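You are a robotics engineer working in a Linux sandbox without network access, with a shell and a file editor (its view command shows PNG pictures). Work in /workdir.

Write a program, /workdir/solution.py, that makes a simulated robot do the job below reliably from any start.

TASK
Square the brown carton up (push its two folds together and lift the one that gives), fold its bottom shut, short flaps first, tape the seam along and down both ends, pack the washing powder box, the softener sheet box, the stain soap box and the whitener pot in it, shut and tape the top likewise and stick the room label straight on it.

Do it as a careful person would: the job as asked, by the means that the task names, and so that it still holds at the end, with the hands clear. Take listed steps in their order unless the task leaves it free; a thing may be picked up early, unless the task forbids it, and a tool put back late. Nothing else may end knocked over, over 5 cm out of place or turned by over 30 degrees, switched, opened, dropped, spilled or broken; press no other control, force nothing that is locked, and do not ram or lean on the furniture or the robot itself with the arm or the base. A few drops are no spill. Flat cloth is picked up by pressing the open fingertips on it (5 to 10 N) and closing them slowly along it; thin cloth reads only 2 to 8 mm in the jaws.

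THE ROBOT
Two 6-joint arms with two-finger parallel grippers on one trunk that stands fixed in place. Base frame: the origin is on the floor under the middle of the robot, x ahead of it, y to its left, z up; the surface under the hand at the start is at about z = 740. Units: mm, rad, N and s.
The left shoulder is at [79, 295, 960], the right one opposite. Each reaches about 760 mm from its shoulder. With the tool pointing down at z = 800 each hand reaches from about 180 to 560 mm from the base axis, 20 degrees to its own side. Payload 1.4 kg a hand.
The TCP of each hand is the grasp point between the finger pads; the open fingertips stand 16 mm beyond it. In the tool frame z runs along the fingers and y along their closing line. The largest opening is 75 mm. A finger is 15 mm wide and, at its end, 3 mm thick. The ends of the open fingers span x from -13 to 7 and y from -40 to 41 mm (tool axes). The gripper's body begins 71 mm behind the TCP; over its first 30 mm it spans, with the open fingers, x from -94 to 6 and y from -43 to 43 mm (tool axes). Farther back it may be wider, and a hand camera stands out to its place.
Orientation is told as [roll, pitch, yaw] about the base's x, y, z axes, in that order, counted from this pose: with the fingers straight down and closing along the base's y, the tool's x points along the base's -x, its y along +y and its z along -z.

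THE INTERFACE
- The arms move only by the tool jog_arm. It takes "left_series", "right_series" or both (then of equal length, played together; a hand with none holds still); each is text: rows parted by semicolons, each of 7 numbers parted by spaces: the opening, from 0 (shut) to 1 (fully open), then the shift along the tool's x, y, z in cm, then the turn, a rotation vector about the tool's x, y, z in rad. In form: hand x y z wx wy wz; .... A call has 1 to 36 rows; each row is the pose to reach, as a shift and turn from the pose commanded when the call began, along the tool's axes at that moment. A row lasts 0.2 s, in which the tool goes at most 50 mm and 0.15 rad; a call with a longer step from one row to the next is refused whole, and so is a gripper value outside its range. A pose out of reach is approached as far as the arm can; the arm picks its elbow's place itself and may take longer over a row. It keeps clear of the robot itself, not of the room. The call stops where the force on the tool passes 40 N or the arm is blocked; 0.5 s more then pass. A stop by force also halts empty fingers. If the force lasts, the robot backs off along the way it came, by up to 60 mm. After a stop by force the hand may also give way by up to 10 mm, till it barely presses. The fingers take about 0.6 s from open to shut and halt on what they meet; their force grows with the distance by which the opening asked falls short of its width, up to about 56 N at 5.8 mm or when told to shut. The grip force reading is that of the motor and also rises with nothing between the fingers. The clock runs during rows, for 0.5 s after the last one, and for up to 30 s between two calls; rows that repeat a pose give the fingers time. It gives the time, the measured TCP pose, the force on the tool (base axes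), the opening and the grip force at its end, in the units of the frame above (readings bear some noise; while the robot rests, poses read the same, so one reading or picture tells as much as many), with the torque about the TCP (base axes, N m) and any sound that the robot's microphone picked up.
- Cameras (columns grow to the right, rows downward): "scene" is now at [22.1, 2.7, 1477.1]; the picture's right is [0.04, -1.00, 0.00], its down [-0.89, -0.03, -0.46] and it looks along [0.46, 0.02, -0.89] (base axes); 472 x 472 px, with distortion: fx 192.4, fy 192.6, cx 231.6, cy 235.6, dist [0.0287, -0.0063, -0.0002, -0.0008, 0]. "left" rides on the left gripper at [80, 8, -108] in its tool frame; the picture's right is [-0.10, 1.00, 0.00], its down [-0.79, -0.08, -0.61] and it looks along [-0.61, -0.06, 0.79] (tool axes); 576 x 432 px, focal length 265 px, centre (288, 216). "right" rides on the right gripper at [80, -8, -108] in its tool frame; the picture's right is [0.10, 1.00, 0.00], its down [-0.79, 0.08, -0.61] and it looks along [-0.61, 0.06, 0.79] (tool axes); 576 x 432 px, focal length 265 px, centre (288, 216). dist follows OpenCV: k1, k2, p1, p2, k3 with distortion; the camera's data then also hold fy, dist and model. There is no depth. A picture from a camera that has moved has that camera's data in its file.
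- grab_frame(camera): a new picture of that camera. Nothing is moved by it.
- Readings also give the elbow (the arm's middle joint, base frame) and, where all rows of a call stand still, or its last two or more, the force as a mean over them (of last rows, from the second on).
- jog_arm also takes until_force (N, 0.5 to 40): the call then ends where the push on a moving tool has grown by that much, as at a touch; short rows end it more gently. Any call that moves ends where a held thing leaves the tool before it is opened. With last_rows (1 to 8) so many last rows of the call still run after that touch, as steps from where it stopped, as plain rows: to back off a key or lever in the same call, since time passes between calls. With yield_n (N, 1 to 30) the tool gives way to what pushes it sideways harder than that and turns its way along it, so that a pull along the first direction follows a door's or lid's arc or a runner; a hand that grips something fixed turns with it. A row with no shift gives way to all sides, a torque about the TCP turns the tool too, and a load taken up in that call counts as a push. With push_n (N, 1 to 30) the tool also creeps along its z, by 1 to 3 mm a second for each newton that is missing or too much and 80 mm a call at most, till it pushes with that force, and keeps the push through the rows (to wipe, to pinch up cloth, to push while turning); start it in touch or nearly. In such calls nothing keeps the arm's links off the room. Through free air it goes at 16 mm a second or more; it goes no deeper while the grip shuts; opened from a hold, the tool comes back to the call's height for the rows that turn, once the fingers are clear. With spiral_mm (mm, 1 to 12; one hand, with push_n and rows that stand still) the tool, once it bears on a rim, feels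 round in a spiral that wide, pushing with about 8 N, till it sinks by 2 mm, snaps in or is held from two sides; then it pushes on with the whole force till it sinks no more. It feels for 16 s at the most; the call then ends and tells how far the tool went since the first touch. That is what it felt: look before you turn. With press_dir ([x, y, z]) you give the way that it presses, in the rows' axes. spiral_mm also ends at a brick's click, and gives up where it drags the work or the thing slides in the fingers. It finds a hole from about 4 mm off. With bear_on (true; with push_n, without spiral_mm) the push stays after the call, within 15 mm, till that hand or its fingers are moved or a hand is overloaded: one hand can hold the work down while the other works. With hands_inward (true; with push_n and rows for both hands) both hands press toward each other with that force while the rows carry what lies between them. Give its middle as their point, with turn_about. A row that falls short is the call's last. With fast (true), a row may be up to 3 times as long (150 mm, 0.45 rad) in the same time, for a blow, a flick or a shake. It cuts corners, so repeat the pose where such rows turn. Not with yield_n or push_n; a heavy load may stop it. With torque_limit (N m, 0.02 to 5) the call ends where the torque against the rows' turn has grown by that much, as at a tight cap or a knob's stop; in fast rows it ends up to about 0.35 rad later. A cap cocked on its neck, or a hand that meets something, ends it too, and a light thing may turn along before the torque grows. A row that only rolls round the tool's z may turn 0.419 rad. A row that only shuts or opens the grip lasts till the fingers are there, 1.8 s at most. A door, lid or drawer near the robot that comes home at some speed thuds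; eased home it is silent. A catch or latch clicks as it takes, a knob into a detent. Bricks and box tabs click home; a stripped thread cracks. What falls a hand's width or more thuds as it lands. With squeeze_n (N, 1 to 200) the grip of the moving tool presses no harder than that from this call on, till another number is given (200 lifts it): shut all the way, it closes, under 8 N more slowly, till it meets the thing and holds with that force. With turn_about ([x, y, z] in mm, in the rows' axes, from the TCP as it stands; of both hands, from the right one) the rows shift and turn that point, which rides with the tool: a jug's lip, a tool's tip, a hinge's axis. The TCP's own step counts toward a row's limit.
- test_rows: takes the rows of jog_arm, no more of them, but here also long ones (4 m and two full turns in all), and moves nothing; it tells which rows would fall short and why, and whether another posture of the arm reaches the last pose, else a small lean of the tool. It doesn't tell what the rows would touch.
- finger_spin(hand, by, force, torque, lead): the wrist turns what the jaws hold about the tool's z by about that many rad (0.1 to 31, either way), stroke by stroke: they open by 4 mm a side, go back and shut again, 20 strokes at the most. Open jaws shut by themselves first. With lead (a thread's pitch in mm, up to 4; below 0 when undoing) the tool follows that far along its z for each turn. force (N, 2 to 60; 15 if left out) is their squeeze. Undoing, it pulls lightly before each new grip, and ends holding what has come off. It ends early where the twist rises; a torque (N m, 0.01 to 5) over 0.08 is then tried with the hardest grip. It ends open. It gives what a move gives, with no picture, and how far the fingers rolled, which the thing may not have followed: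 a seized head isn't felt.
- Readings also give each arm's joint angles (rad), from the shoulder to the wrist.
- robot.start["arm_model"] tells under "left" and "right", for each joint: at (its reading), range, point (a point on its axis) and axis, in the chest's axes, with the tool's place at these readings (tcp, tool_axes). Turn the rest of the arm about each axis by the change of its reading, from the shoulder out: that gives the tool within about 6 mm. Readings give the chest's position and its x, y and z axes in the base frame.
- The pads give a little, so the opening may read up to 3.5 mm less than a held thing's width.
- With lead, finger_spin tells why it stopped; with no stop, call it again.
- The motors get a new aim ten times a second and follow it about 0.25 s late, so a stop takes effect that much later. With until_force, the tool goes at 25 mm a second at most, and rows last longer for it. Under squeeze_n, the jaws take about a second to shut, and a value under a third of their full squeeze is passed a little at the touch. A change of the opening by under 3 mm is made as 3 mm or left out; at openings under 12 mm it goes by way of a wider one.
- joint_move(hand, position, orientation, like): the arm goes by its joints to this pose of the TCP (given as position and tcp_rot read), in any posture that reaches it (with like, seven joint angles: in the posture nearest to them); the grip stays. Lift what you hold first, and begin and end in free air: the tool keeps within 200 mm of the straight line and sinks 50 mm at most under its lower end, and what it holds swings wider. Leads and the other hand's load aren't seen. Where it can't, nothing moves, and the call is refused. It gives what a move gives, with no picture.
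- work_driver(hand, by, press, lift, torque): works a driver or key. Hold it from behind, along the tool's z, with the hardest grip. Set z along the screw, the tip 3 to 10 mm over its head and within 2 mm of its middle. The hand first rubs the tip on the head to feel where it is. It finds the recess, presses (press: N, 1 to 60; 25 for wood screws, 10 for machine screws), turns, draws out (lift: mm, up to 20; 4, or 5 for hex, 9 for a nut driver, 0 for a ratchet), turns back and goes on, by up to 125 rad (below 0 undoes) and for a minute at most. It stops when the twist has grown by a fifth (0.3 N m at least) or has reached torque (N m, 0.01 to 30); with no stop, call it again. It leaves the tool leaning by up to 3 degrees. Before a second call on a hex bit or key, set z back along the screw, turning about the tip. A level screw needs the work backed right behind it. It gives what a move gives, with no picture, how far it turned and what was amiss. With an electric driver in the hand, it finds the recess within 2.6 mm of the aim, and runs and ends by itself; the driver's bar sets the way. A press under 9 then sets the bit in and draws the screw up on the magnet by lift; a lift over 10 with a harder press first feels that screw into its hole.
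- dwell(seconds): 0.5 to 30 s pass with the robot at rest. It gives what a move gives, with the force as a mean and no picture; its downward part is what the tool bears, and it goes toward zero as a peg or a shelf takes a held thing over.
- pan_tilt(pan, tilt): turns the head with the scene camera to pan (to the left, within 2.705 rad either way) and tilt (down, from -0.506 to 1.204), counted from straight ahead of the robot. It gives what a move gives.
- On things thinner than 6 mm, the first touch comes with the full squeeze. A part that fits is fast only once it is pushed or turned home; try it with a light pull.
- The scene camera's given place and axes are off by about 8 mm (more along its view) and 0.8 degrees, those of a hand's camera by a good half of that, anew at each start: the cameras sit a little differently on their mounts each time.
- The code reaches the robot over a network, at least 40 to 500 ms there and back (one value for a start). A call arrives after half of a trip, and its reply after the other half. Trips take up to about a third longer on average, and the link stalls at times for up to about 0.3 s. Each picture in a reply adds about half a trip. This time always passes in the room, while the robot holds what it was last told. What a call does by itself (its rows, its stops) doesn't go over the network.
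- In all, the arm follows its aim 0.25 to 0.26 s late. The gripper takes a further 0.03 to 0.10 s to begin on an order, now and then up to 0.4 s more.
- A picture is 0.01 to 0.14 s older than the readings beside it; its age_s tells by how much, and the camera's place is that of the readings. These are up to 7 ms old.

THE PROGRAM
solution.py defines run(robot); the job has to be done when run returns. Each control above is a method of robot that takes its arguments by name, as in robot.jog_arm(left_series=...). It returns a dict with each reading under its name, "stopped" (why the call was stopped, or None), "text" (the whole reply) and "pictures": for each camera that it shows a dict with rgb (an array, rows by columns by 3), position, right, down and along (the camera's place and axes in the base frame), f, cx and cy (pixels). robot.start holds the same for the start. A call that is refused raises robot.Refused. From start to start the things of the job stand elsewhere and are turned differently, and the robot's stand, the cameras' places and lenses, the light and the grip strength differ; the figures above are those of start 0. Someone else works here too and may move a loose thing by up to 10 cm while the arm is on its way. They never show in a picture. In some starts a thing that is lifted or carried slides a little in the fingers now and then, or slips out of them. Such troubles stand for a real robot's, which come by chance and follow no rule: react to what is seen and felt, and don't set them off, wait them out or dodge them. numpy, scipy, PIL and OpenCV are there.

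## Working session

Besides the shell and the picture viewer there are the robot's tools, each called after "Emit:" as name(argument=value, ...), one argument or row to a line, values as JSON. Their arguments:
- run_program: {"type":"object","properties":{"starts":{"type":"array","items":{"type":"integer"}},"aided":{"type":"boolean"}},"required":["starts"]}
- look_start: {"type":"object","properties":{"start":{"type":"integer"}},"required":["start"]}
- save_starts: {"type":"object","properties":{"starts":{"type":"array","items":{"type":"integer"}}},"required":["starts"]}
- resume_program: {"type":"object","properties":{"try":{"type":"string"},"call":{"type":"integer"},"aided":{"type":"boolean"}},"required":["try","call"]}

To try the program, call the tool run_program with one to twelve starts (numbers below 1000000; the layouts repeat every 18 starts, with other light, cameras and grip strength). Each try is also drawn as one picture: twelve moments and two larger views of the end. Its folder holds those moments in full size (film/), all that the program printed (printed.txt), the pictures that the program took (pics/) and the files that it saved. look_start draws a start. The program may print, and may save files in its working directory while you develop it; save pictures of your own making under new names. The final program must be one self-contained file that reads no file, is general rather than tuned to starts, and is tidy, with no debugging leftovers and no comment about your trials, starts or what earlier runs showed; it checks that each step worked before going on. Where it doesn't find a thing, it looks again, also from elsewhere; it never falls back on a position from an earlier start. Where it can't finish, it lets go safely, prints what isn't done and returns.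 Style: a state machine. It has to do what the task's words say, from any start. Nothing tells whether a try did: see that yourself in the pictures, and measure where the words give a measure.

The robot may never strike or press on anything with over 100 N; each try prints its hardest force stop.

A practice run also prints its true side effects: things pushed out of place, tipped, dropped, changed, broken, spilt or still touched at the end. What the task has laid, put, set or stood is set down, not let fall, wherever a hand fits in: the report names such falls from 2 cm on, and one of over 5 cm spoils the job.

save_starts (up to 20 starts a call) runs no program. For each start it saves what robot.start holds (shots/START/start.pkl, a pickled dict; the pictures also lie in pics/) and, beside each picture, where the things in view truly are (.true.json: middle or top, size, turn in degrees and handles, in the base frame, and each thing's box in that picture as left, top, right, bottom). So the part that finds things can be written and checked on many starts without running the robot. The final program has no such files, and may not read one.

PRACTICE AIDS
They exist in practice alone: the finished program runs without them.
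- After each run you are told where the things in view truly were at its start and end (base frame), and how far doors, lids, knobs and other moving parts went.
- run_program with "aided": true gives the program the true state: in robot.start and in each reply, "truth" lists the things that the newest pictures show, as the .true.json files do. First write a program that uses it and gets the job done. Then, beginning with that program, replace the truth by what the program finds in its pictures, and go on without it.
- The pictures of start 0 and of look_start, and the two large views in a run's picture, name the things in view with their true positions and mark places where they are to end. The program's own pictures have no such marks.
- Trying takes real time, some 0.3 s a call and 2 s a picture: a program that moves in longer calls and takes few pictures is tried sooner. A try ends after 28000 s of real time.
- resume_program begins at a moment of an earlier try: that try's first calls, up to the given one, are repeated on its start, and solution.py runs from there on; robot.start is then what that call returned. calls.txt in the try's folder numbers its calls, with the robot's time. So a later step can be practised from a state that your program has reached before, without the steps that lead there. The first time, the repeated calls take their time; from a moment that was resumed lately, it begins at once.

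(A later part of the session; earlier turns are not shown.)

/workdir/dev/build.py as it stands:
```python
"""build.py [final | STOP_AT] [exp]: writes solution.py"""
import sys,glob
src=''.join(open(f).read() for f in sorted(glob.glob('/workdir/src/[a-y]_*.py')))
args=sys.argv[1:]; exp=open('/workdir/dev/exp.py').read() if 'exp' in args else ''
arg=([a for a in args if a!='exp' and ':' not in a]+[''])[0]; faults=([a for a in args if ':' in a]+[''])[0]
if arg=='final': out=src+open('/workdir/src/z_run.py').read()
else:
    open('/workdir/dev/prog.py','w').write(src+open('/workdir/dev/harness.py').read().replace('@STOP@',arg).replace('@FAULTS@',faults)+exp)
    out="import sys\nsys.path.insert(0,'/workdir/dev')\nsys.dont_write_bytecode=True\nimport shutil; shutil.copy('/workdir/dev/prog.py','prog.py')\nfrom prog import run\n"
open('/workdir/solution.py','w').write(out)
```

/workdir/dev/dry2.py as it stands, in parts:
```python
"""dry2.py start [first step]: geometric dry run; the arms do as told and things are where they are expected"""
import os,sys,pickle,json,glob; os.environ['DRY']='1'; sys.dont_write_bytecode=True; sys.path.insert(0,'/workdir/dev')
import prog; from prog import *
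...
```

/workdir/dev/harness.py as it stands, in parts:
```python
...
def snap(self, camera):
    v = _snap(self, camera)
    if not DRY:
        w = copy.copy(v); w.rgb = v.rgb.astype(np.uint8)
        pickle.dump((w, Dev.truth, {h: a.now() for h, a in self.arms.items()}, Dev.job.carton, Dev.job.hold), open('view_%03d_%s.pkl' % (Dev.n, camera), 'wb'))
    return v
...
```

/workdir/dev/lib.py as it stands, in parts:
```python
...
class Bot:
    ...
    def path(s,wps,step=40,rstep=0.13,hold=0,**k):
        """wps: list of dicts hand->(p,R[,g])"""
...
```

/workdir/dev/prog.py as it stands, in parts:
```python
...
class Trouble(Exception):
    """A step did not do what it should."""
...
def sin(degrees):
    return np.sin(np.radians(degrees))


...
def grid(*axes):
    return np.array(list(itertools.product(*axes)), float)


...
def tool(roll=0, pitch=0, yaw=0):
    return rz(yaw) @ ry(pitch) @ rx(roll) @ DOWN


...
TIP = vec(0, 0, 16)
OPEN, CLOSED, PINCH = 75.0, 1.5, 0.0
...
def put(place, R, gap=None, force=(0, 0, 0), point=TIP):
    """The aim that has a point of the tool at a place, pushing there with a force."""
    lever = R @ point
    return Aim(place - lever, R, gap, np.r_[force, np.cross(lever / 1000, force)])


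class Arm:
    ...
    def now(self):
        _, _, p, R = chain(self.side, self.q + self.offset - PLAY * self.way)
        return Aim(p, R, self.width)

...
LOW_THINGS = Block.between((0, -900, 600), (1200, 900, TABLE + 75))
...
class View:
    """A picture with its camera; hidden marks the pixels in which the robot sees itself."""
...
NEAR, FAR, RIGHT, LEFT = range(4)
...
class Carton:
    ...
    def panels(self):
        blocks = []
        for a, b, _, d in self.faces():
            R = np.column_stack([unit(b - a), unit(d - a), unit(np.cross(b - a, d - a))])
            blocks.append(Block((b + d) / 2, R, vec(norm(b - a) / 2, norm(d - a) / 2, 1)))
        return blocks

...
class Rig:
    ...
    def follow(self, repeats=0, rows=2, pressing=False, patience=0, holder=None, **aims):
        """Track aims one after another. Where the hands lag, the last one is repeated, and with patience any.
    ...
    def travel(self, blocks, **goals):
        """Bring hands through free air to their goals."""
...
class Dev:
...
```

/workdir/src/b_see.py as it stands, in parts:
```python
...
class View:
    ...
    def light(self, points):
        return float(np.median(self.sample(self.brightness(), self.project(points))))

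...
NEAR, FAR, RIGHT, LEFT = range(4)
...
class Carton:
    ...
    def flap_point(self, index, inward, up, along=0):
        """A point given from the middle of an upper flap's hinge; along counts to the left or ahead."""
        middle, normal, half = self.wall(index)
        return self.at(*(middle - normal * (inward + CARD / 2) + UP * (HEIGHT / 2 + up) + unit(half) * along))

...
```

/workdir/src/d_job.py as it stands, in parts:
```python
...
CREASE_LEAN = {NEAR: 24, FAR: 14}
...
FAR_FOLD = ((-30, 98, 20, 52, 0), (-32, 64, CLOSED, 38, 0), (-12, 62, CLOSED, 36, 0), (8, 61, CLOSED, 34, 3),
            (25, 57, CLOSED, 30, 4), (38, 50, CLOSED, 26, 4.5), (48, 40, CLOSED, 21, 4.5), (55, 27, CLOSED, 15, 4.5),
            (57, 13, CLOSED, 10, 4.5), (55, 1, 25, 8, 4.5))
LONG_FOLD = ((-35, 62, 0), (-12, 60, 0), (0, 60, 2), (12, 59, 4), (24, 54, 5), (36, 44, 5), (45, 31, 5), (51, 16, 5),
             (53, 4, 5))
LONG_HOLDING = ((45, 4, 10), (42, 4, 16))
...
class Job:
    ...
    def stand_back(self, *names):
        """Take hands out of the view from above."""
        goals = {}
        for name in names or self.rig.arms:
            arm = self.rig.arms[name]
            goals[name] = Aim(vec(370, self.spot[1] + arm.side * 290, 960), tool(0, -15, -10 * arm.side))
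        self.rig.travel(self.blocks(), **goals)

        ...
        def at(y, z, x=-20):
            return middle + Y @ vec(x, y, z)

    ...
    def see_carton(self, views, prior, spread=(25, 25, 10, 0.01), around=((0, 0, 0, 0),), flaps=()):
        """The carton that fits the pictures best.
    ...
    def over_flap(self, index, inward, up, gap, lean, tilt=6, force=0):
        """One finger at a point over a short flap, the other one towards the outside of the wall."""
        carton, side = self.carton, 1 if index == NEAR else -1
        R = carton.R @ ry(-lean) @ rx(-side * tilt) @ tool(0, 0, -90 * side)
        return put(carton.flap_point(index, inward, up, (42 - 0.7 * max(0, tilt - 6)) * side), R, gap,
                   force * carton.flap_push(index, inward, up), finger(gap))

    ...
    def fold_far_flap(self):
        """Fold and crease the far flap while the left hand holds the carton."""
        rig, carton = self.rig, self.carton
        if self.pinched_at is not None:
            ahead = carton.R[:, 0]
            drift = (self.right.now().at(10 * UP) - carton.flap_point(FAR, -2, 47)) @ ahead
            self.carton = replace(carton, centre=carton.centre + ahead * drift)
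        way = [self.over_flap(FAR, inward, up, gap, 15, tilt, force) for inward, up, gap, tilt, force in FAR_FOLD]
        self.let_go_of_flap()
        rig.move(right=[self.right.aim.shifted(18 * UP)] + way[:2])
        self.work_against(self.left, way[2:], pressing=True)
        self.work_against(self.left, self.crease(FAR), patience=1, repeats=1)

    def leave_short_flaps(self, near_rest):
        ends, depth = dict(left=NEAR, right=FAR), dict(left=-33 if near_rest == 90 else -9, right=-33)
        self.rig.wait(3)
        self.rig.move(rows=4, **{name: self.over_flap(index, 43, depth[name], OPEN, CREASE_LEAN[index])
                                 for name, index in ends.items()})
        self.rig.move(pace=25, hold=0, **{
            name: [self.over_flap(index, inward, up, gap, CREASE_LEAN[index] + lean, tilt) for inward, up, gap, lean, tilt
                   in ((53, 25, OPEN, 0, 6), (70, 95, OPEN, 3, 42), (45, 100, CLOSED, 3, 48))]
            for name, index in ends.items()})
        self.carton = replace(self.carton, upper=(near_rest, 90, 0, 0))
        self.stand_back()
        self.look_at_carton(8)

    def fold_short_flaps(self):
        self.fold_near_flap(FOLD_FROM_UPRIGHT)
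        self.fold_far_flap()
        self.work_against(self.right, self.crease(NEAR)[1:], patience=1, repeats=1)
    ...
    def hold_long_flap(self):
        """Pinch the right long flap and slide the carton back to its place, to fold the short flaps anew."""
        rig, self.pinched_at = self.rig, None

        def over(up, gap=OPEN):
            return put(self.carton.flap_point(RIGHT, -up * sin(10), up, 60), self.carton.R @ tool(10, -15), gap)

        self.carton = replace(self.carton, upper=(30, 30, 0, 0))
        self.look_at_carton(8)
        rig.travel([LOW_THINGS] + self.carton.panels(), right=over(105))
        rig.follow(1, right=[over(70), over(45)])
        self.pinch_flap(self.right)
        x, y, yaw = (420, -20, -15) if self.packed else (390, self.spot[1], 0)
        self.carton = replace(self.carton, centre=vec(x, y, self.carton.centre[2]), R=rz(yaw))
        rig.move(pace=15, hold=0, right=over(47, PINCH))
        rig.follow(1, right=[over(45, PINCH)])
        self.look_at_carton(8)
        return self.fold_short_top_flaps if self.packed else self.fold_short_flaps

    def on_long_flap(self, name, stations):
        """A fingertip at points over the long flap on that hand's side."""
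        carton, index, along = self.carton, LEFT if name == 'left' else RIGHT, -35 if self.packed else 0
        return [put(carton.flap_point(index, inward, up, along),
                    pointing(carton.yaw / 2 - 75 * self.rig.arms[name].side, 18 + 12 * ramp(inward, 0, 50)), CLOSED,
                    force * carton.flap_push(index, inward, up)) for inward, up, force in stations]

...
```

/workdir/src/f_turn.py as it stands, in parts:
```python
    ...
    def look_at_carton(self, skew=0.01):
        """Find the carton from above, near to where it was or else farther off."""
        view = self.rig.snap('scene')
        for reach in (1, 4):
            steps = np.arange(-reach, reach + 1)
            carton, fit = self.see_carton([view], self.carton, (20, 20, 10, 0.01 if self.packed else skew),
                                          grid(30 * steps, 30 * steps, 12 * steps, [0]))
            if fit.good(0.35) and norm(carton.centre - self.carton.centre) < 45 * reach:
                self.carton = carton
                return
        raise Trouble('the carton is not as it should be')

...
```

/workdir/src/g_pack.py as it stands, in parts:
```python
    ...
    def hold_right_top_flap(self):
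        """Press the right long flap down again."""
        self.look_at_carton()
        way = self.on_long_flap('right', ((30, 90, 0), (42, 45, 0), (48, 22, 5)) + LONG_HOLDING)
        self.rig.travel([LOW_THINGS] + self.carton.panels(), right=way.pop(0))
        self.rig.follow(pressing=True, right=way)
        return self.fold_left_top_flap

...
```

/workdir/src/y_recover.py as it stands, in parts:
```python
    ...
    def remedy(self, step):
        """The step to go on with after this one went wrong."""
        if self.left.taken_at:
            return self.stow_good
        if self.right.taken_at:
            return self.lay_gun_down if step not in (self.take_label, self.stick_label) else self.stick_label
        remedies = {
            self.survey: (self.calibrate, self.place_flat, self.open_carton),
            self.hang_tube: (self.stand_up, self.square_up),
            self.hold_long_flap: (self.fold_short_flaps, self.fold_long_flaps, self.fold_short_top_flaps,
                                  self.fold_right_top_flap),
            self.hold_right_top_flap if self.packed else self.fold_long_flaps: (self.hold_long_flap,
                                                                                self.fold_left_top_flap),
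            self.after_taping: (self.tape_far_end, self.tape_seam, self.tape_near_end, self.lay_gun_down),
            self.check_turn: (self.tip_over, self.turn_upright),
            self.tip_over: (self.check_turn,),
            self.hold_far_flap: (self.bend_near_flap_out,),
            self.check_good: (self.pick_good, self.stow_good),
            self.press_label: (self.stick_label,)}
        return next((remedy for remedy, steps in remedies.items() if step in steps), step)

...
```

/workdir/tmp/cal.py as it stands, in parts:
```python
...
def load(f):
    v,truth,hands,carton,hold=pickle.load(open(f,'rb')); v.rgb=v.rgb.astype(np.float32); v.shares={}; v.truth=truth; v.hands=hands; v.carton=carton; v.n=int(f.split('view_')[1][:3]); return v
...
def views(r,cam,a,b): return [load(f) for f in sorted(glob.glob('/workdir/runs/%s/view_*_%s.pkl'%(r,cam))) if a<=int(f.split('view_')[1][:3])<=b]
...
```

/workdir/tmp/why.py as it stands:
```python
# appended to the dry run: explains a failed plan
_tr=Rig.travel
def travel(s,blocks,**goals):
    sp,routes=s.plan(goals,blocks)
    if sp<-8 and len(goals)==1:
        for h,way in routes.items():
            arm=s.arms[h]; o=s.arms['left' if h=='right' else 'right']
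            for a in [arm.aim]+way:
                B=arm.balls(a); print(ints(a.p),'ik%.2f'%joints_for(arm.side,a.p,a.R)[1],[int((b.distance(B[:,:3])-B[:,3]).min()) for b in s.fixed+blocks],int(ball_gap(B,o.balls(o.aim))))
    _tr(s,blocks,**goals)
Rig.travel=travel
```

```bash
cd /workdir && cat > tmp/sf.py <<'EOF'
import sys; sys.path.insert(0,'/workdir/tmp'); from cal import *
def truth_of(v):
    for t in v.truth or []:
        if 'carton' in t.get('name',''): return t
def prof(v,C,idx):
    return ' '.join('%.2f'%v.light(np.array([C.flap_point(idx,i,3,a) for a in (-40,-20,0,20,40)])) for i in (15,30,45,55,65,75,85))
for r in sys.argv[1:]:
  for f in sorted(glob.glob('/workdir/runs/%s/ck_*_fold_long_flaps.pkl'%r)+glob.glob('/workdir/runs/%s/ck_*_fold_right_top_flap.pkl'%r)):
    name,n,st,rg=pickle.load(open(f,'rb'))
    V=views(r,'scene',n-2,n)
    if not V: continue
    v=V[-1]; C=st['carton']
    print(r,n,name[5:10],'far',prof(v,C,FAR),'| near',prof(v,C,NEAR))
EOF
python tmp/sf.py 128_start18 129_start21 130_start18 131_start21 132_start18 122_start22 122_start24 122_start26 122_start28 122_start32 121_start30 121_start31 122_start18 122_start19 122_start20; sed -n 1,215p src/b_see.py | grep -n "def light" -A8
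```

```text
128_start18 195 long_ far 0.08 0.16 0.16 0.16 0.18 0.25 0.26 | near 1.11 1.11 1.10 1.09 0.89 0.44 0.41
129_start21 222 long_ far 0.40 0.40 0.39 0.37 0.38 0.39 0.36 | near 1.05 1.04 1.04 0.75 0.70 0.66 0.60
130_start18 201 long_ far 1.10 1.10 1.10 1.09 1.11 1.20 0.12 | near 1.14 1.14 1.10 1.10 1.10 0.27 0.20
131_start21 218 long_ far 1.03 1.03 1.04 1.05 1.05 1.11 0.18 | near 1.05 1.05 1.05 1.04 0.98 0.19 0.21
132_start18 264 long_ far 0.18 0.19 0.23 0.23 0.27 0.26 0.25 | near 1.14 1.13 1.10 1.07 0.58 0.51 0.46
132_start18 328 long_ far 1.12 1.11 1.11 1.09 1.12 1.00 0.16 | near 1.13 1.13 1.12 1.11 1.05 0.31 0.25
132_start18 822 right far 0.47 0.47 0.44 0.37 0.46 0.66 0.68 | near 0.99 0.99 0.99 1.00 1.02 1.03 0.86
132_start18 891 right far 0.19 0.15 0.15 0.10 0.28 0.33 0.40 | near 0.99 1.00 0.99 1.01 1.01 1.02 0.61
122_start22 195 long_ far 1.05 1.02 1.04 1.04 1.05 1.11 0.33 | near 1.06 1.09 1.04 1.05 0.96 0.14 0.14
122_start24 189 long_ far 1.06 1.07 1.07 1.06 1.08 1.11 0.10 | near 1.10 1.09 1.08 1.08 0.51 0.22 0.18
122_start26 184 long_ far 1.08 1.06 1.07 1.08 1.08 1.12 0.17 | near 1.09 1.09 1.07 1.08 0.91 0.29 0.24
122_start28 191 long_ far 1.05 1.03 1.04 1.06 1.06 1.07 0.13 | near 1.07 1.07 1.04 1.04 1.00 0.12 0.15
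122_start32 188 long_ far 1.06 1.05 1.05 1.05 1.06 1.10 0.47 | near 1.07 1.07 1.06 1.06 1.09 0.20 0.21
121_start30 141 long_ far 1.07 1.06 1.06 1.07 1.07 1.10 0.59 | near 1.07 1.08 1.06 1.08 0.46 0.20 0.17
121_start31 131 long_ far 1.08 1.08 1.09 1.10 1.12 0.82 0.15 | near 1.09 1.09 1.07 1.07 1.04 0.15 0.16
86:    def light(self, points):
87-        return float(np.median(self.sample(self.brightness(), self.project(points))))
88-
89-    def likeness(self, colour, slack):
90-        chroma, strength = self.chroma(), norm(colour)
91-        along = chroma @ vec(*colour) / strength
92-        across = np.abs(chroma @ vec(-colour[1], colour[0])) / strength
93-        share = np.clip(along / strength, 0, 1) * np.clip(2 - across / (0.04 + slack * np.abs(along)), 0, 1)
94-        return share * np.clip(6.5 - 3 * along / strength, 0, 1) if colour == BROWN else share
```

```bash
cd /workdir && cat runs/122_start22/marks.txt | tr '\n' ' '; echo; sed -i "s#glob.glob('/workdir/runs/%s/ck_\*_fold_right_top_flap.pkl'%r)#glob.glob('/workdir/runs/%s/ck_*_fold_right_top_flap.pkl'%r)+glob.glob('/workdir/runs/%s/ck_*_fold_long_top_flaps.pkl'%r)#" tmp/sf.py && python tmp/sf.py 122_start22 122_start24 122_start26 122_start28 122_start32 121_start30 121_start31 121_start24 121_start25 121_start26 121_start28 121_start29 121_start32| cut -c1-110
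```

```text
get_ready@0 survey@6 calibrate@9 survey@35 place_flat@38 calibrate@47 survey@79 slide_gun_aside@82 survey@96 place_flat@99 open_carton@107 take_tube@131 stand_up@136 square_up@138 fold_short_flaps@148 fold_long_flaps@195 take_gun@211 tape_far_end@220 tape_seam@240 tape_near_end@269 lay_gun_down@286 tip_over@293 turn_upright@315 bend_near_flap_out@322 pick_good@340 stow_good@352 pick_good@364 stow_good@373 pick_good@385 stow_good@394 pick_good@407 stow_good@416 shut_top@428 fold_short_top_flaps@437 fold_long_top_flaps@483 take_gun@518 tape_far_end@528 tape_seam@547 tape_near_end@577 lay_gun_down@590 return_gun@596 take_label@607 stick_label@621 press_label@641
122_start22 195 long_ far 1.05 1.02 1.04 1.04 1.05 1.11 0.33 | near 1.06 1.09 1.04 1.05 0.96 0.14 0.14
122_start22 483 long_ far 1.06 1.06 1.07 1.07 1.05 1.04 0.07 | near 0.85 0.87 0.87 0.87 0.89 0.90 0.85
122_start24 189 long_ far 1.06 1.07 1.07 1.06 1.08 1.11 0.10 | near 1.10 1.09 1.08 1.08 0.51 0.22 0.18
122_start24 491 long_ far 1.11 1.10 1.11 1.10 1.10 0.65 0.08 | near 0.93 0.95 0.95 0.96 0.96 0.96 0.72
122_start26 184 long_ far 1.08 1.06 1.07 1.08 1.08 1.12 0.17 | near 1.09 1.09 1.07 1.08 0.91 0.29 0.24
122_start26 473 long_ far 1.07 1.09 1.11 1.10 1.10 0.76 0.05 | near 0.94 0.94 0.95 0.95 0.95 0.95 0.71
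122_start28 191 long_ far 1.05 1.03 1.04 1.06 1.06 1.07 0.13 | near 1.07 1.07 1.04 1.04 1.00 0.12 0.15
122_start28 483 long_ far 1.09 1.06 1.04 1.05 1.05 1.04 0.07 | near 0.85 0.85 0.87 0.87 0.88 0.91 0.74
122_start32 188 long_ far 1.06 1.05 1.05 1.05 1.06 1.10 0.47 | near 1.07 1.07 1.06 1.06 1.09 0.20 0.21
122_start32 492 long_ far 1.10 1.09 1.09 1.09 1.09 0.67 0.06 | near 0.91 0.92 0.93 0.93 0.94 0.94 0.79
121_start30 141 long_ far 1.07 1.06 1.06 1.07 1.07 1.10 0.59 | near 1.07 1.08 1.06 1.08 0.46 0.20 0.17
121_start30 458 long_ far 1.12 1.10 1.09 1.09 1.10 0.88 0.09 | near 0.89 0.90 0.91 0.91 0.91 0.94 0.78
121_start31 131 long_ far 1.08 1.08 1.09 1.10 1.12 0.82 0.15 | near 1.09 1.09 1.07 1.07 1.04 0.15 0.16
121_start31 429 long_ far 1.11 1.10 1.08 1.10 1.10 1.01 0.08 | near 0.88 0.89 0.90 0.90 0.91 0.93 0.82
121_start25 140 long_ far 1.03 1.03 1.03 1.02 1.05 0.87 0.12 | near 1.04 1.03 1.01 1.01 0.87 0.19 0.13
121_start25 436 long_ far 1.06 1.05 1.04 1.04 1.04 0.66 0.07 | near 0.85 0.86 0.88 0.88 0.87 0.90 0.92
121_start26 144 long_ far 1.07 1.06 1.06 1.06 1.07 1.11 0.30 | near 1.11 1.10 1.08 1.07 1.03 0.26 0.15
121_start26 446 long_ far 1.09 1.08 1.08 1.11 1.10 0.55 0.06 | near 0.36 0.35 0.64 0.86 0.50 0.71 0.73
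121_start29 140 long_ far 1.07 1.06 1.07 1.08 1.08 1.12 0.24 | near 1.07 1.08 1.07 1.06 0.72 0.23 0.19
121_start29 447 long_ far 1.10 1.08 1.08 1.08 1.09 1.05 0.12 | near 0.88 0.90 0.90 0.89 0.90 0.91 0.87
121_start32 130 long_ far 0.36 0.37 0.38 0.36 0.35 0.38 0.36 | near 1.07 1.07 1.05 1.06 0.95 0.48 0.44
```

```bash
cd /workdir && cat > tmp/e1.py <<'EOF'
import sys; sys.path.insert(0,'/workdir/dev'); from ed import *
sub('d_job.py',
('''        """Fold and crease the far flap while the left hand holds the carton."""
        rig, carton = self.rig, self.carton
        if self.pinched_at is not None:
''','''        """Fold and crease the far flap while the left hand holds the carton. It is only stiff the first time."""
        rig, carton, stiff = self.rig, self.carton, self.pinched_at is not None
        if stiff:
'''),
('''        way = [self.over_flap(FAR, inward, up, gap, 15, tilt, force) for inward, up, gap, tilt, force in FAR_FOLD]
''','''        way = [self.over_flap(FAR, inward, up, gap, 15, tilt, force if stiff else force / 2)
               for inward, up, gap, tilt, force in FAR_FOLD]
'''),
('''way[2:], pressing=True)''','''way[2:], pressing=stiff, patience=int(not stiff))'''),
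('''            name: [self.over_flap(index, inward, up, gap, CREASE_LEAN[index] + lean, tilt) for inward, up, gap, lean, tilt
                   in ((53, 25, OPEN, 0, 6), (70, 95, OPEN, 3, 42), (45, 100, CLOSED, 3, 48))]
            for name, index in ends.items()})
        self.carton = replace(self.carton, upper=(near_rest, 90, 0, 0))
        self.stand_back()
        self.look_at_carton(8)
''','''            name: [self.over_flap(index, inward, up, gap, CREASE_LEAN[index] + lean, tilt)
                   for inward, up, gap, lean, tilt in OFF_FLAP] for name, index in ends.items()})
        self.carton = replace(self.carton, upper=(near_rest, 90, 0, 0))
        self.stand_back()
        view = self.look_at_carton(8)
        for index in ends.values():
            spots = [self.carton.flap_point(index, *spot) for spot in grid((20, 30, 40), [3], (-40, 0, 40))]
            if view.light(np.array(spots)) < 0.7:
                raise Trouble('a short flap is not down')
'''),
('''LONG_FOLD = ((-35''','''OFF_FLAP = ((53, 25, OPEN, 0, 6), (70, 95, OPEN, 3, 42), (45, 100, CLOSED, 3, 48))
LONG_FOLD = ((-35'''),
('''        rig, self.pinched_at = self.rig, None

        def over(up, gap=OPEN):
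            return put(self.carton.flap_point(RIGHT, -up * sin(10), up, 60), self.carton.R @ tool(10, -15), gap)
''','''        rig, self.pinched_at = self.rig, None
        roll, pitch, along = (10, -15, 60) if self.packed else (4, -20, 78)

        def over(up, gap=OPEN):
            return put(self.carton.flap_point(RIGHT, -up * sin(roll), up, along), self.carton.R @ tool(roll, pitch), gap)
'''),
('''        rig.follow(1, right=[over(45, PINCH)])
        self.look_at_carton(8)
''','''        rig.follow(1, right=[over(45, PINCH)])
        self.carton, _ = self.see_carton([rig.snap('scene')], self.carton, (15, 8, 6, 0.01 if self.packed else 8),
                                         grid((-24, -12, 0, 12), [0], [0], [0]))
'''))
sub('f_turn.py',('''                self.carton = carton
                return
''','''                self.carton = carton
                return view
'''),
('''"""Find the carton from above, near to where it was or else farther off."""''','''"""Find the carton from above, near to where it was or else farther off, and give the picture."""'''))
sub('g_pack.py',('''        way = self.on_long_flap('right', ((30, 90, 0), (42, 45, 0), (48, 22, 5)) + LONG_HOLDING)
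        self.rig.travel([LOW_THINGS] + self.carton.panels(), right=way.pop(0))
        self.rig.follow(pressing=True, right=way)
''','''        way = self.on_long_flap('right', ((30, 90, 0), (38, 62, 0), (44, 42, 1), (48, 26, 2), (48, 14, 3)))
        self.rig.travel([LOW_THINGS] + self.carton.panels(), right=way.pop(0))
        self.rig.follow(1, right=way)
        if self.right.now().at(TIP)[2] > way[-1].at(TIP)[2] + 15:
            raise Trouble('the right long flap does not go down')
        self.rig.follow(pressing=True, right=self.on_long_flap('right', LONG_HOLDING))
'''))
sub('y_recover.py',('''self.fold_right_top_flap),
            self.hold_right_top_flap if''','''self.fold_right_top_flap, self.hold_right_top_flap),
            self.hold_right_top_flap if'''))
EOF
python tmp/e1.py && python dev/build.py && FAULTS=fold_short_flaps:6 python dev/dry2.py 0 2>&1 | tail -30; sed -n 1,60p dev/harness.py
```

```text
    work_agai:1471 arms 54
    fold_near:1480 arms 54
    let_go_of:1386 arms 54
    leave_sho:1501 arms 51
fold_short_flaps: a short flap is not down
    work_agai:1471 arms 54
    work_agai:1471 arms 52
    work_agai:1471 arms 54
    work_agai:1471 arms 54
    fold_near:1480 arms 54
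    let_go_of:1386 arms 54
    leave_sho:1501 arms 51
fold_short_flaps: a short flap is not down
    work_agai:1471 arms 54
    work_agai:1471 arms 52
    work_agai:1471 arms 54
    work_agai:1471 arms 54
    fold_near:1480 arms 54
    let_go_of:1386 arms 54
    leave_sho:1501 arms 51
fold_short_flaps: a short flap is not down
    work_agai:1471 arms 54
    work_agai:1471 arms 52
    work_agai:1471 arms 54
    work_agai:1471 arms 54
    fold_near:1480 arms 54
    let_go_of:1386 arms 54
    leave_sho:1501 arms 51
fold_short_flaps: a short flap is not down
get_ready@0 survey@6 calibrate@9 survey@35 place_flat@38 calibrate@47 survey@80 slide_gun_aside@83 survey@94 place_flat@97 open_carton@97 take_tube@123 stand_up@128 square_up@130 fold_short_flaps@140 back_off@145 hold_long_flap@149 fold_short_flaps@157 back_off@196 hold_long_flap@200 fold_short_flaps@208 back_off@247 hold_long_flap@251 fold_short_flaps@259 back_off@298 hold_long_flap@302 fold_short_flaps@310 back_off@349 hold_long_flap@353 fold_short_flaps@361 back_off@400 hold_long_flap@404 fold_short_flaps@412 back_off@451 give_up@455 end@459 clock 882 real 12   TODO 6

# ================================================================ practice harness
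import glob, os, pickle, sys, time, traceback
np.set_printoptions(precision=1, suppress=True, linewidth=220)
DRY = bool(os.environ.get('DRY'))
STOP_AT = os.environ.get('STOP_AT') or '@STOP@'
LOG = None
def log(*a):
    print(*a, file=LOG, flush=True)
class Dev:
    loud = not os.environ.get('FROM')
    plays = 0; n = 0; truth = []; pics = 0; job = None; clock = 0; reply = None; step = ''; data = []
def T(name):
    for t in Dev.truth:
        if t['name'] in (name, 'brown carton ' + name): return t
def carton_text():
    o = []; head = ''
    for t in Dev.truth:
        n = t['name']
        if n.startswith('brown carton ') and 'now' in t:
            k = ''.join(w[0] if w != 'bottom' else 'B' for w in n.split()[2:]); v = t['now']
            if k == 'bw': k, v = 'lw', 180 - v
            if k == 'rw': k = 'lw'
            if abs(v) > 2.5 and not any(x.startswith(k + '=') for x in o): o.append('%s=%d' % (k, v))
    f, b, l, r = T('brown carton'), T('back wall'), T('left wall'), T('right wall')
    if f and b: head = 'mid(%d,%d,%d)' % tuple((vec(*f['centre']) + vec(*b['centre'])) / 2)
    elif l and r: head = 'mid(%d,%d,%d)' % tuple((vec(*l['centre']) + vec(*r['centre'])) / 2)
    else: head = ' '.join('%s(%d,%d,%d)' % (k, *t['centre']) for k, t in zip('FBLR', (f, b, l, r)) if t)
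    if f: head += ' y%d t%d' % (f['yaw'], f['tilt'])
    if Dev.job and 'label' in Dev.step:
        o = ['%s%s y%d t%d %s' % (t['name'][:6], ints(vec(*t['centre'])), t['yaw'], t.get('tilt', 0), ints(t.get('foot_top_z', []))) for t in Dev.truth if t['name'] == 'room label']
    return head + ' ' + ' '.join(sorted(o))
def true_gun(model):
    t = T('red tape gun')
    if not t or 'handles' not in t: return None
    from scipy.optimize import least_squares
    c, h = vec(*t['centre']), vec(*t['handles'][0])
    def f(w):
        R = from_rotvec(w) @ model.R
        return np.r_[c + R @ vec(-93, -17.5, 0) - h, 2 * (np.degrees(np.arccos(np.clip(R[2, 2], -1, 1))) - t['tilt']), w * 3]
    return Aim(c, from_rotvec(least_squares(f, np.zeros(3)).x) @ model.R)
def ints(v): return str(np.round(v).astype(int).tolist()).replace(' ', '')
def pushed(arm, point):
    places, axes, p, R = chain(arm.side, arm.q + arm.offset); now = Aim(p, R)
    tau = STIFFNESS * (joints_for(arm.side, *arm.sent)[0] - arm.q - arm.friction * arm.way) - (axes * np.cross(now.at(arm.weight_at) - places, arm.weight * UP)).sum(1) / 1000
    J = np.cross(axes, now.at(point) - places) / 1000; w = 1 / (STIFFNESS * arm.friction)
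    return np.linalg.lstsq(np.vstack([J * w[:, None], np.eye(3) / 10]), np.r_[tau * w, 0, 0, 0], rcond=None)[0]
def gun_text():
    job = Dev.job; arm = job.right; g = arm.now().carry(job.hold); t = true_gun(g); C = job.carton; a = arm.aim.carry(job.hold)
    loc = lambda p: (p - C.centre) @ C.R - LID * UP
    s = 'G%s b%.0f roll%.0f f%s' % (ints(job.roller_now()), np.degrees(np.arctan2(-g.R[2, 0], g.R[2, 1])), -np.degrees(np.arcsin((t or g).R[2, 2])), ints(pushed(arm, job.hold.at(ROLLER)) @ C.R))
    if t: s += ' true%s' % ints(loc(t.at(ROLLER)))
    return s
def caller():
    for f in traceback.extract_stack()[::-1]:
        if f.name in vars(Job) and f.name not in ('steer',) and not f.name.startswith('_'): return '%s:%d' % (f.name[:9], f.lineno)
    return 'exp'
_call = Rig.call
def call(self, control, **a):
    r = _call(self, control, **a); Dev.n += 1
```

```bash
cd /workdir && grep -n "light" dev/dry2.py dev/harness.py; sed -n 60,200p dev/harness.py
```

```text
    r = _call(self, control, **a); Dev.n += 1
    if 'truth' in r: Dev.truth = r['truth']
    if 'left_position' in r: Dev.reply = {k: v for k, v in r.items() if k not in ('pictures', 'truth')}; Dev.clock = r.get('clock', 0)
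    extra = [l[:140] for l in r['text'].split('\n') if not l.startswith(('stops so far', 'clock', 'left_', 'right_', 'left joints', 'right joints', 'chest', 'head'))]
    if control == 'jog_arm' and not DRY: Dev.pending = True
    Dev.last = control, [h for h in self.arms if h + '_series' in a], extra
    if control != 'jog_arm' and control != 'grab_frame' and not DRY: log(Dev.n, caller(), control, a.get('camera', ''), carton_text() if control == 'dwell' else '')
    elif extra and not DRY: log('  #', Dev.n, extra)
    return r
Rig.call = call
_play = Rig.play
FAULTS = [f.split(':') for f in (os.environ.get('FAULTS') or '@FAULTS@').split(',') if ':' in f]
def play(self, steps):
    Dev.plays += 1
    for f in FAULTS:
        if f[0] == Dev.step and int(f[1]) == Dev.plays: FAULTS.remove(f); raise Trouble('injected')
    if DRY: dry_check(self, steps)
    try: _play(self, steps)
    finally:
        if not DRY:
            for h in steps[0]:
                a = self.arms[h]; Dev.data.append((Dev.n, caller(), h, joints_for(a.side, *a.sent)[0], a.q.copy(), a.way.copy(), a.friction.copy(), a.aim.load.copy(), a.weight, a.force.copy(), len(steps)))
        if not DRY and not caller().startswith(('calibrate', 'park', 'stand_bac')):
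            o = []
            for h in steps[0]:
                arm = self.arms[h]; n, a = arm.now(), arm.aim
                o.append('%s%s e%s r%.0f w%.0f F%.0f' % (h[0], np.round(n.at(TIP)).astype(int).tolist(), np.round(n.at(TIP) - a.at(TIP)).astype(int).tolist(), np.degrees(norm(to_rotvec(n.R @ a.R.T))), arm.width, norm(arm.force)))
            if Dev.job.hold is not None and 'right' in steps[0]: o[-1 if list(steps[0])[-1] == 'right' else 0] = gun_text()
            log(Dev.n, caller(), *[x.replace(', ', ',') for x in o], carton_text())
Rig.play = play
def dry_check(rig, steps):
    job = Dev.job; o = []
    for h in steps[0]:
        arm = rig.arms[h]; m = [joints_for(arm.side, s[h].p, s[h].R)[1] for s in steps]; r = [min((b.distance(B[:, :3]) - B[:, 3]).min() for b in rig.fixed) for B in (arm.balls(s[h]) for s in steps)]
        if min(m) < .06: i = int(np.argmin(m)); o.append('%s ik %.2f@%d/%d %s' % (h[0], min(m), i, len(m), np.round(joints_for(arm.side, steps[i][h].p, steps[i][h].R)[0], 2).tolist()))
        if min(r) < 10:
            a = steps[int(np.argmin(r))][h]; L = arm.link_balls(a)[3:]
            D = np.array([[b.distance(P).min() for P in arm.hand_parts(a)][:6] + [999] * (not len(arm.carried)) + [(b.distance(L[:, :3]) - L[:, 3]).min()] for b in rig.fixed]); i, j = np.unravel_index(D.argmin(), D.shape)
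            o.append('%s room %d %s-%s' % (h[0], min(r), 'ffbwcgl'[j], 'PMB'[i]))
        ghost = copy.copy(arm); ghost.carried = arm.carried[:0]; C = [Aim(*ghost.command(s[h]), s[h].gap) for s in steps]
        r = [(PLATFORM.distance(B[:, :3]) - B[:, 3]).min() for B in map(ghost.balls, C)]
        if min(r) < 14: o.append('%s cmd %d' % (h[0], min(r)))
        if job.carton and os.environ.get('BOX'):
            r = [min((b.distance(B[:, :3]) - B[:, 3]).min() for b in job.carton.panels()[6:]) for B in (arm.balls(s[h]) for s in steps)]
            if min(r) < 10: o.append('%s box %d' % (h[0], min(r)))
    cur = {h: a.aim for h, a in rig.arms.items()}
    aa = min(ball_gap(*(rig.arms[h].balls({**cur, **s}[h]) for h in cur)) for s in steps[::2] + steps[-1:])
    if aa < 55: o.append('arms %d' % aa)
    if o and Dev.loud: print('   ', caller(), '; '.join(o))
_snap = Rig.snap
def snap(self, camera):
    v = _snap(self, camera)
    if not DRY:
        w = copy.copy(v); w.rgb = v.rgb.astype(np.uint8)
        pickle.dump((w, Dev.truth, {h: a.now() for h, a in self.arms.items()}, Dev.job.carton, Dev.job.hold), open('view_%03d_%s.pkl' % (Dev.n, camera), 'wb'))
    return v
Rig.snap = snap
_plan = Rig.plan
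def plan(self, goals, blocks):
    r = _plan(self, goals, blocks)
    if r[0] < 0: (print if DRY else log)('    plan', caller(), list(goals), 'spare %.0f' % r[0])
    return r
Rig.plan = plan
_fit = fit_outlines
def fit_outlines(scene, guess, *a, **k):
    if DRY: return Fit(np.array(guess, float), 100, 100)
    f = _fit(scene, guess, *a, **k); Dev.pics += 1; ims = []
    for view, faces, _ in scene(f.x)[:3]:
        im = cv2.resize(view.rgb[..., ::-1].astype(np.uint8), None, fx=2, fy=2, interpolation=cv2.INTER_CUBIC); P = view.project(np.vstack(faces)) * 2 + .5
        for q in faces: cv2.polylines(im, [np.int32((view.project(q) * 2 + .5) * 8)], True, (0, 255, 0), 1, cv2.LINE_AA, 3)
        c = np.clip((P.min(0) + P.max(0)) / 2, 0, im.shape[1::-1]); r = int(np.clip(np.ptp(P, axis=0).max() / 2 + 40, 110, 500))
        ims.append(cv2.resize(cv2.getRectSubPix(im, (2 * r, 2 * r), tuple(map(float, c))), (400, 400), interpolation=cv2.INTER_AREA))
    cv2.imwrite('fit_%03d_%02d_%s.jpg' % (Dev.n, Dev.pics, caller().split(':')[0]), np.hstack(ims))
    log('   fit', caller(), f.x[:33], f.matched, '/', f.expected, carton_text()); return f
_see = Job.see_carton
def see_carton(self, *a, **k):
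    c, f = _see(self, *a, **k)
    if not DRY: log('   seen', c.centre, 'yaw %.1f corner %.1f' % (heading(c.R[:, 1]) - 90, c.corner), ints(c.upper), goods_text() if self.packed else '')
    return c, f
Job.see_carton = see_carton
def goods_text(): return ' '.join('%s%s%s' % (t['name'][:4], ints(vec(*t['centre'])), 'y%dt%d' % (t['yaw'], t.get('tilt', 0))) for t in Dev.truth if t['name'] in [g.name for g in GOODS])
_sg = Job.see_good
def see_good(self, view, good):
    x = _sg(self, view, good); t = T(good.name); log('   good', good.name[:4], x, t and (t['centre'], t['yaw'])); return x
Job.see_good = see_good
def signature(r): return np.r_[r['clock'], r['left_joint angles'], r['right_joint angles']]
def run(robot):
    global LOG
    LOG = open('log.txt', 'w'); job = Dev.job = Job(robot); name = 'get_ready'; Dev.truth = robot.start.get('truth', [])
    if robot.start.get('clock', 0) > 1:
        sig = signature(robot.start); found = []
        for f in glob.glob('/workdir/runs/*/ck_*.sig'):
            s = np.loadtxt(f); found.append((abs(s - sig)[1:].max() + abs(s - sig)[0] / 100, -os.path.getmtime(f), f))
        d, _, f = min(found); print('resume', f[14:], round(d, 3))
        name, Dev.n, state, rig = pickle.load(open(f[:-4] + '.pkl', 'rb')); rig['robot'] = robot
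        job.rig.__dict__.update(rig); state = {k: v for k, v in state.items() if k in vars(job)}; job.__dict__.update(state); [(a.read(robot.start), a.__dict__.setdefault('extra', np.zeros(3)), a.__dict__.setdefault('taken_at', a.aim if len(a.carried) else None), setattr(a, 'work_point', TIP if a.__dict__.get('work_point') is None else a.work_point)) for a in job.rig.arms.values()]; job.left, job.right = job.rig.left, job.rig.right
        if isinstance(job.rig.heard, list): job.rig.heard = Counter(); name = {'tape_seam': 'tape_far_end'}.get(name, name)
    if isinstance(job.resume, str): job.resume = getattr(job, job.resume)
    step = getattr(job, {'shut_top': 'hold_far_flap', 'fold_long_top_flaps': 'fold_right_top_flap'}.get(name, name)); t0 = time.time(); marks = []
    while step and step.__name__ != STOP_AT:
        Dev.plays = 0; Dev.step = step.__name__; Dev.loud |= step.__name__ == os.environ.get('FROM')
        log('==', Dev.n, step.__name__, 'clock %.0f' % Dev.clock); marks.append('%s@%d' % (step.__name__, Dev.n))
        try: step = job.advance(step) if hasattr(job, 'advance') else step()
        except Trouble as t: print('TROUBLE', Dev.n, step.__name__, t, carton_text()); log('TROUBLE', t); break
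        if step and Dev.reply and not DRY:
            f = 'ck_%03d_%s' % (Dev.n, step.__name__); np.savetxt(f + '.sig', signature(Dev.reply))
            pickle.dump((step.__name__, Dev.n, {k: v for k, v in vars(job).items() if k not in ('rig', 'left', 'right', 'brace', 'sightings', 'resume')} | {'resume': job.resume and job.resume.__name__} | {'sightings': job.sightings if len(job.sightings) < 2 else [0, 0]}, {k: v for k, v in vars(job.rig).items() if k != 'robot'}), open(f + '.pkl', 'wb'))
    if not DRY: pickle.dump(Dev.data, open('data.pkl', 'wb'))
    open('marks.txt', 'w').write(' '.join(marks)); print(' '.join(marks if DRY else marks[-2:]), 'end@%d' % Dev.n, 'clock %.0f real %.0f' % (Dev.clock, time.time() - t0), carton_text(), 'TODO %d' % len(job.to_do))
```

```bash
cd /workdir && cat dev/dry2.py
```

```text
"""dry2.py start [first step]: geometric dry run; the arms do as told and things are where they are expected"""
import os,sys,pickle,json,glob; os.environ['DRY']='1'; sys.dont_write_bytecode=True; sys.path.insert(0,'/workdir/dev')
import prog; from prog import *
n=sys.argv[1] if len(sys.argv)>1 else '0'
class Fake:
    class Refused(Exception): pass
    def __init__(s): s.start=pickle.load(open(f'/workdir/shots/{n}/start.pkl','rb')); s.t=0
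    def __getattr__(s,c):
        def f(**k):
            s.t+=k.get('seconds',.65)+.2*max(k.get(h+'_series','').count(';')+1 for h in ('left','right')); Dev.clock=s.t
            return dict(text='clock',stopped=None,pictures=s.start['pictures'])
        return f
_p=Rig.play
def play(s,steps):
    _p(s,steps)
    for a in s.arms.values(): a.q=joints_for(a.side,a.aim.p,a.aim.R)[0]-a.offset+PLAY*a.way; a.width=a.aim.gap or 2.6
Rig.play=play
rb=Fake(); TR={t['name']:t for f in glob.glob(f'/workdir/shots/{n}/pics/*true.json') for t in json.load(open(f))['things']}
def see_flat(s,v):
    if Dev.step=='place_flat' or getattr(Dev,'placed',0): Dev.placed=1; return vec(400,-60,0)
    c=TR.get('brown carton',dict(centre=[470,-60,0],yaw=-90)); a=c['yaw']+90; return np.r_[(vec(*c['centre'])-75*rz(a)[:,1])[:2],a]
Job.see_flat=see_flat; Job.map_table=lambda s,v:setattr(s.rig,'fixed',[PLATFORM,MAST,Block(vec(550,-60,740)+ry(40)@vec(40,0,160),ry(40),vec(40,270,170))])
prog.fingertips=lambda v:np.zeros((2,2)); prog.best_overlap=lambda s,c:min(c,key=norm)
if os.path.exists('/workdir/dev/stubs.py'): exec(open('/workdir/dev/stubs.py').read())
if os.environ.get('CK'):
    f=glob.glob('/workdir/runs/'+os.environ['CK']+'*.pkl')[0]; _i=Job.__init__
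    def init(s,robot):
        _i(s,robot); name,_,state,rg=pickle.load(open(f,'rb')); rg['robot']=robot; s.rig.__dict__.update(rg); s.__dict__.update(state); s.left,s.right=s.rig.left,s.rig.right
        s.get_ready=getattr(s,name)
    Job.__init__=init
if os.environ.get("WHY"): exec(open("/workdir/tmp/why.py").read())
os.chdir("/tmp"); run(rb)
```

```bash
cd /workdir && cat dev/stubs.py; cat >> dev/stubs.py <<'EOF'
_light=View.light
View.light=lambda s,p: 1.0 if 'short' in Dev.step else _light(s,p)
EOF
FAULTS=fold_short_flaps:6,fold_short_top_flaps:20,fold_left_top_flap:3 FROM=fold_short_flaps python dev/dry2.py 0 2>&1 | uniq | cut -c1-900 | tail -70
```

```text
GUNS={0:(320,-430,-10),1:(457,-474,4),6:(399,-333,8),12:(341,-372,-3),4:(348,-452,10),2:(300,-474,-17),3:(475,-340,17),5:(300,-335,17)}
def spot_gun(s,v): return vec(*GUNS[int(n)]) if s.gun_home is None else s.gun_rest
Job.spot_gun=spot_gun
_pl=Rig.play
def play2(s,steps):
    _pl(s,steps)
    if s.right.aim.gap==0 and (Dev.job.hold is not None) or s.right.aim.gap==0 and caller().startswith(('grip_gun','drag_gun','take_gun','tape','lay_','hover','roll','press_on','ease','return_g')): s.right.width=22
Rig.play=play2
_st=Job.steer
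def steer(s,place,push=np.zeros(3),tilt=None,rows=2):
    r=_st(s,place,push,tilt,rows)
    if tilt and tilt>=54 and place[0]<-100: s.rig.heard['snap']+=1
    s.laid=r
    return r
Job.steer=steer
View.light=lambda s,p: float(p[:,2].min()>955)
def check_good(s):
    s.look_into_carton(); s.packed.append(GOODS[len(s.packed)]); s.finish('packing the four goods')
    return s.pick_good if len(s.packed)<4 else s.hold_far_flap
Job.check_good=check_good

def see_good(s,view,g):
    t=TR.get(g.name); return vec(*t['centre'][:2],wrap(t['yaw']+(90 if g.size[0]==72 else 0),180))
Job.see_good=see_good; Job.check_holding=lambda s,g:None
Job.see_label=lambda s,v:vec(*TR['room label']['centre'][:2],TR['room label']['yaw']+90)
if os.environ.get('SPOT'):
    _fp=Job.free_place; SX,SY=map(float,os.environ['SPOT'].split(','))
    Job.free_place=lambda s,w,l,a: vec(SX,SY) if w[1]==-35 else _fp(s,w,l,a)
    plan take_uppe:1352 ['right'] spare -2
fold_short_flaps: injected
    work_agai:1471 arms 54
    work_agai:1471 arms 52
    work_agai:1471 arms 54
    fold_near:1480 arms 54
    let_go_of:1386 arms 54
    leave_sho:1501 arms 51
    fold_long:1551 arms 42
    fold_long:1551 arms 30
    fold_long:1551 arms 26
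    leave_lon:1557 arms 53
    tape_seam:1836 arms 47
    tip_over:1915 l ik 0.05@3/4 [0.27, 0.7, 2.69, -1.49, 0.67, 1.62]
    bend_near:1967 l ik -0.03@15/17 [0.74, 0.69, 0.97, 1.56, 1.41, -1.09]
fold_short_top_flaps: injected
    leave_sho:1501 arms 51
fold_left_top_flap: injected
    work_agai:1471 arms 53
    work_agai:1471 arms 41
    work_agai:1471 arms 37
    leave_lon:1557 arms 53
    hover:1749 r room 7 g-B
    stick_lab:2231 arms 50
    stick_lab:2232 arms 45
    stick_lab:2233 arms 51
get_ready@0 survey@6 calibrate@9 survey@35 place_flat@38 calibrate@47 survey@80 slide_gun_aside@83 survey@94 place_flat@97 open_carton@97 take_tube@123 stand_up@128 square_up@130 fold_short_flaps@140 back_off@145 hold_long_flap@149 fold_short_flaps@157 fold_long_flaps@196 take_gun@209 tape_far_end@219 tape_seam@238 tape_near_end@264 lay_gun_down@281 after_taping@287 tip_over@287 check_turn@307 turn_upright@308 bend_near_flap_out@315 pick_good@332 stow_good@342 check_good@351 pick_good@354 stow_good@361 check_good@370 pick_good@373 stow_good@380 check_good@389 pick_good@392 stow_good@399 check_good@408 hold_far_flap@411 fold_short_top_flaps@420 back_off@439 hold_long_flap@443 fold_short_top_flaps@451 fold_right_top_flap@488 fold_left_top_flap@506 back_off@508 hold_right_top_flap@512 fold_left_top_flap@520 take_gun@533 tape_far_end@543 tape_seam@560 tape_near_end@585 lay_gun_down@602 after
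```

```bash
cd /workdir && python dev/build.py && grep -n "^FAULTS" dev/prog.py && cat solution.py && grep -n "a short flap is not down" src/d_job.py && python dev/dry2.py 3 2>&1 | tail -1 | tail -c 200
```

```text
2419:FAULTS = [f.split(':') for f in (os.environ.get('FAULTS') or '').split(',') if ':' in f]
import sys
sys.path.insert(0,'/workdir/dev')
sys.dont_write_bytecode=True
import shutil; shutil.copy('/workdir/dev/prog.py','prog.py')
from prog import run
542:                raise Trouble('a short flap is not down')
p@454 take_gun@467 tape_far_end@477 tape_seam@494 tape_near_end@519 lay_gun_down@536 after_taping@542 return_gun@542 take_label@553 stick_label@567 press_label@585 end@606 clock 1154 real 14   TODO 0
```

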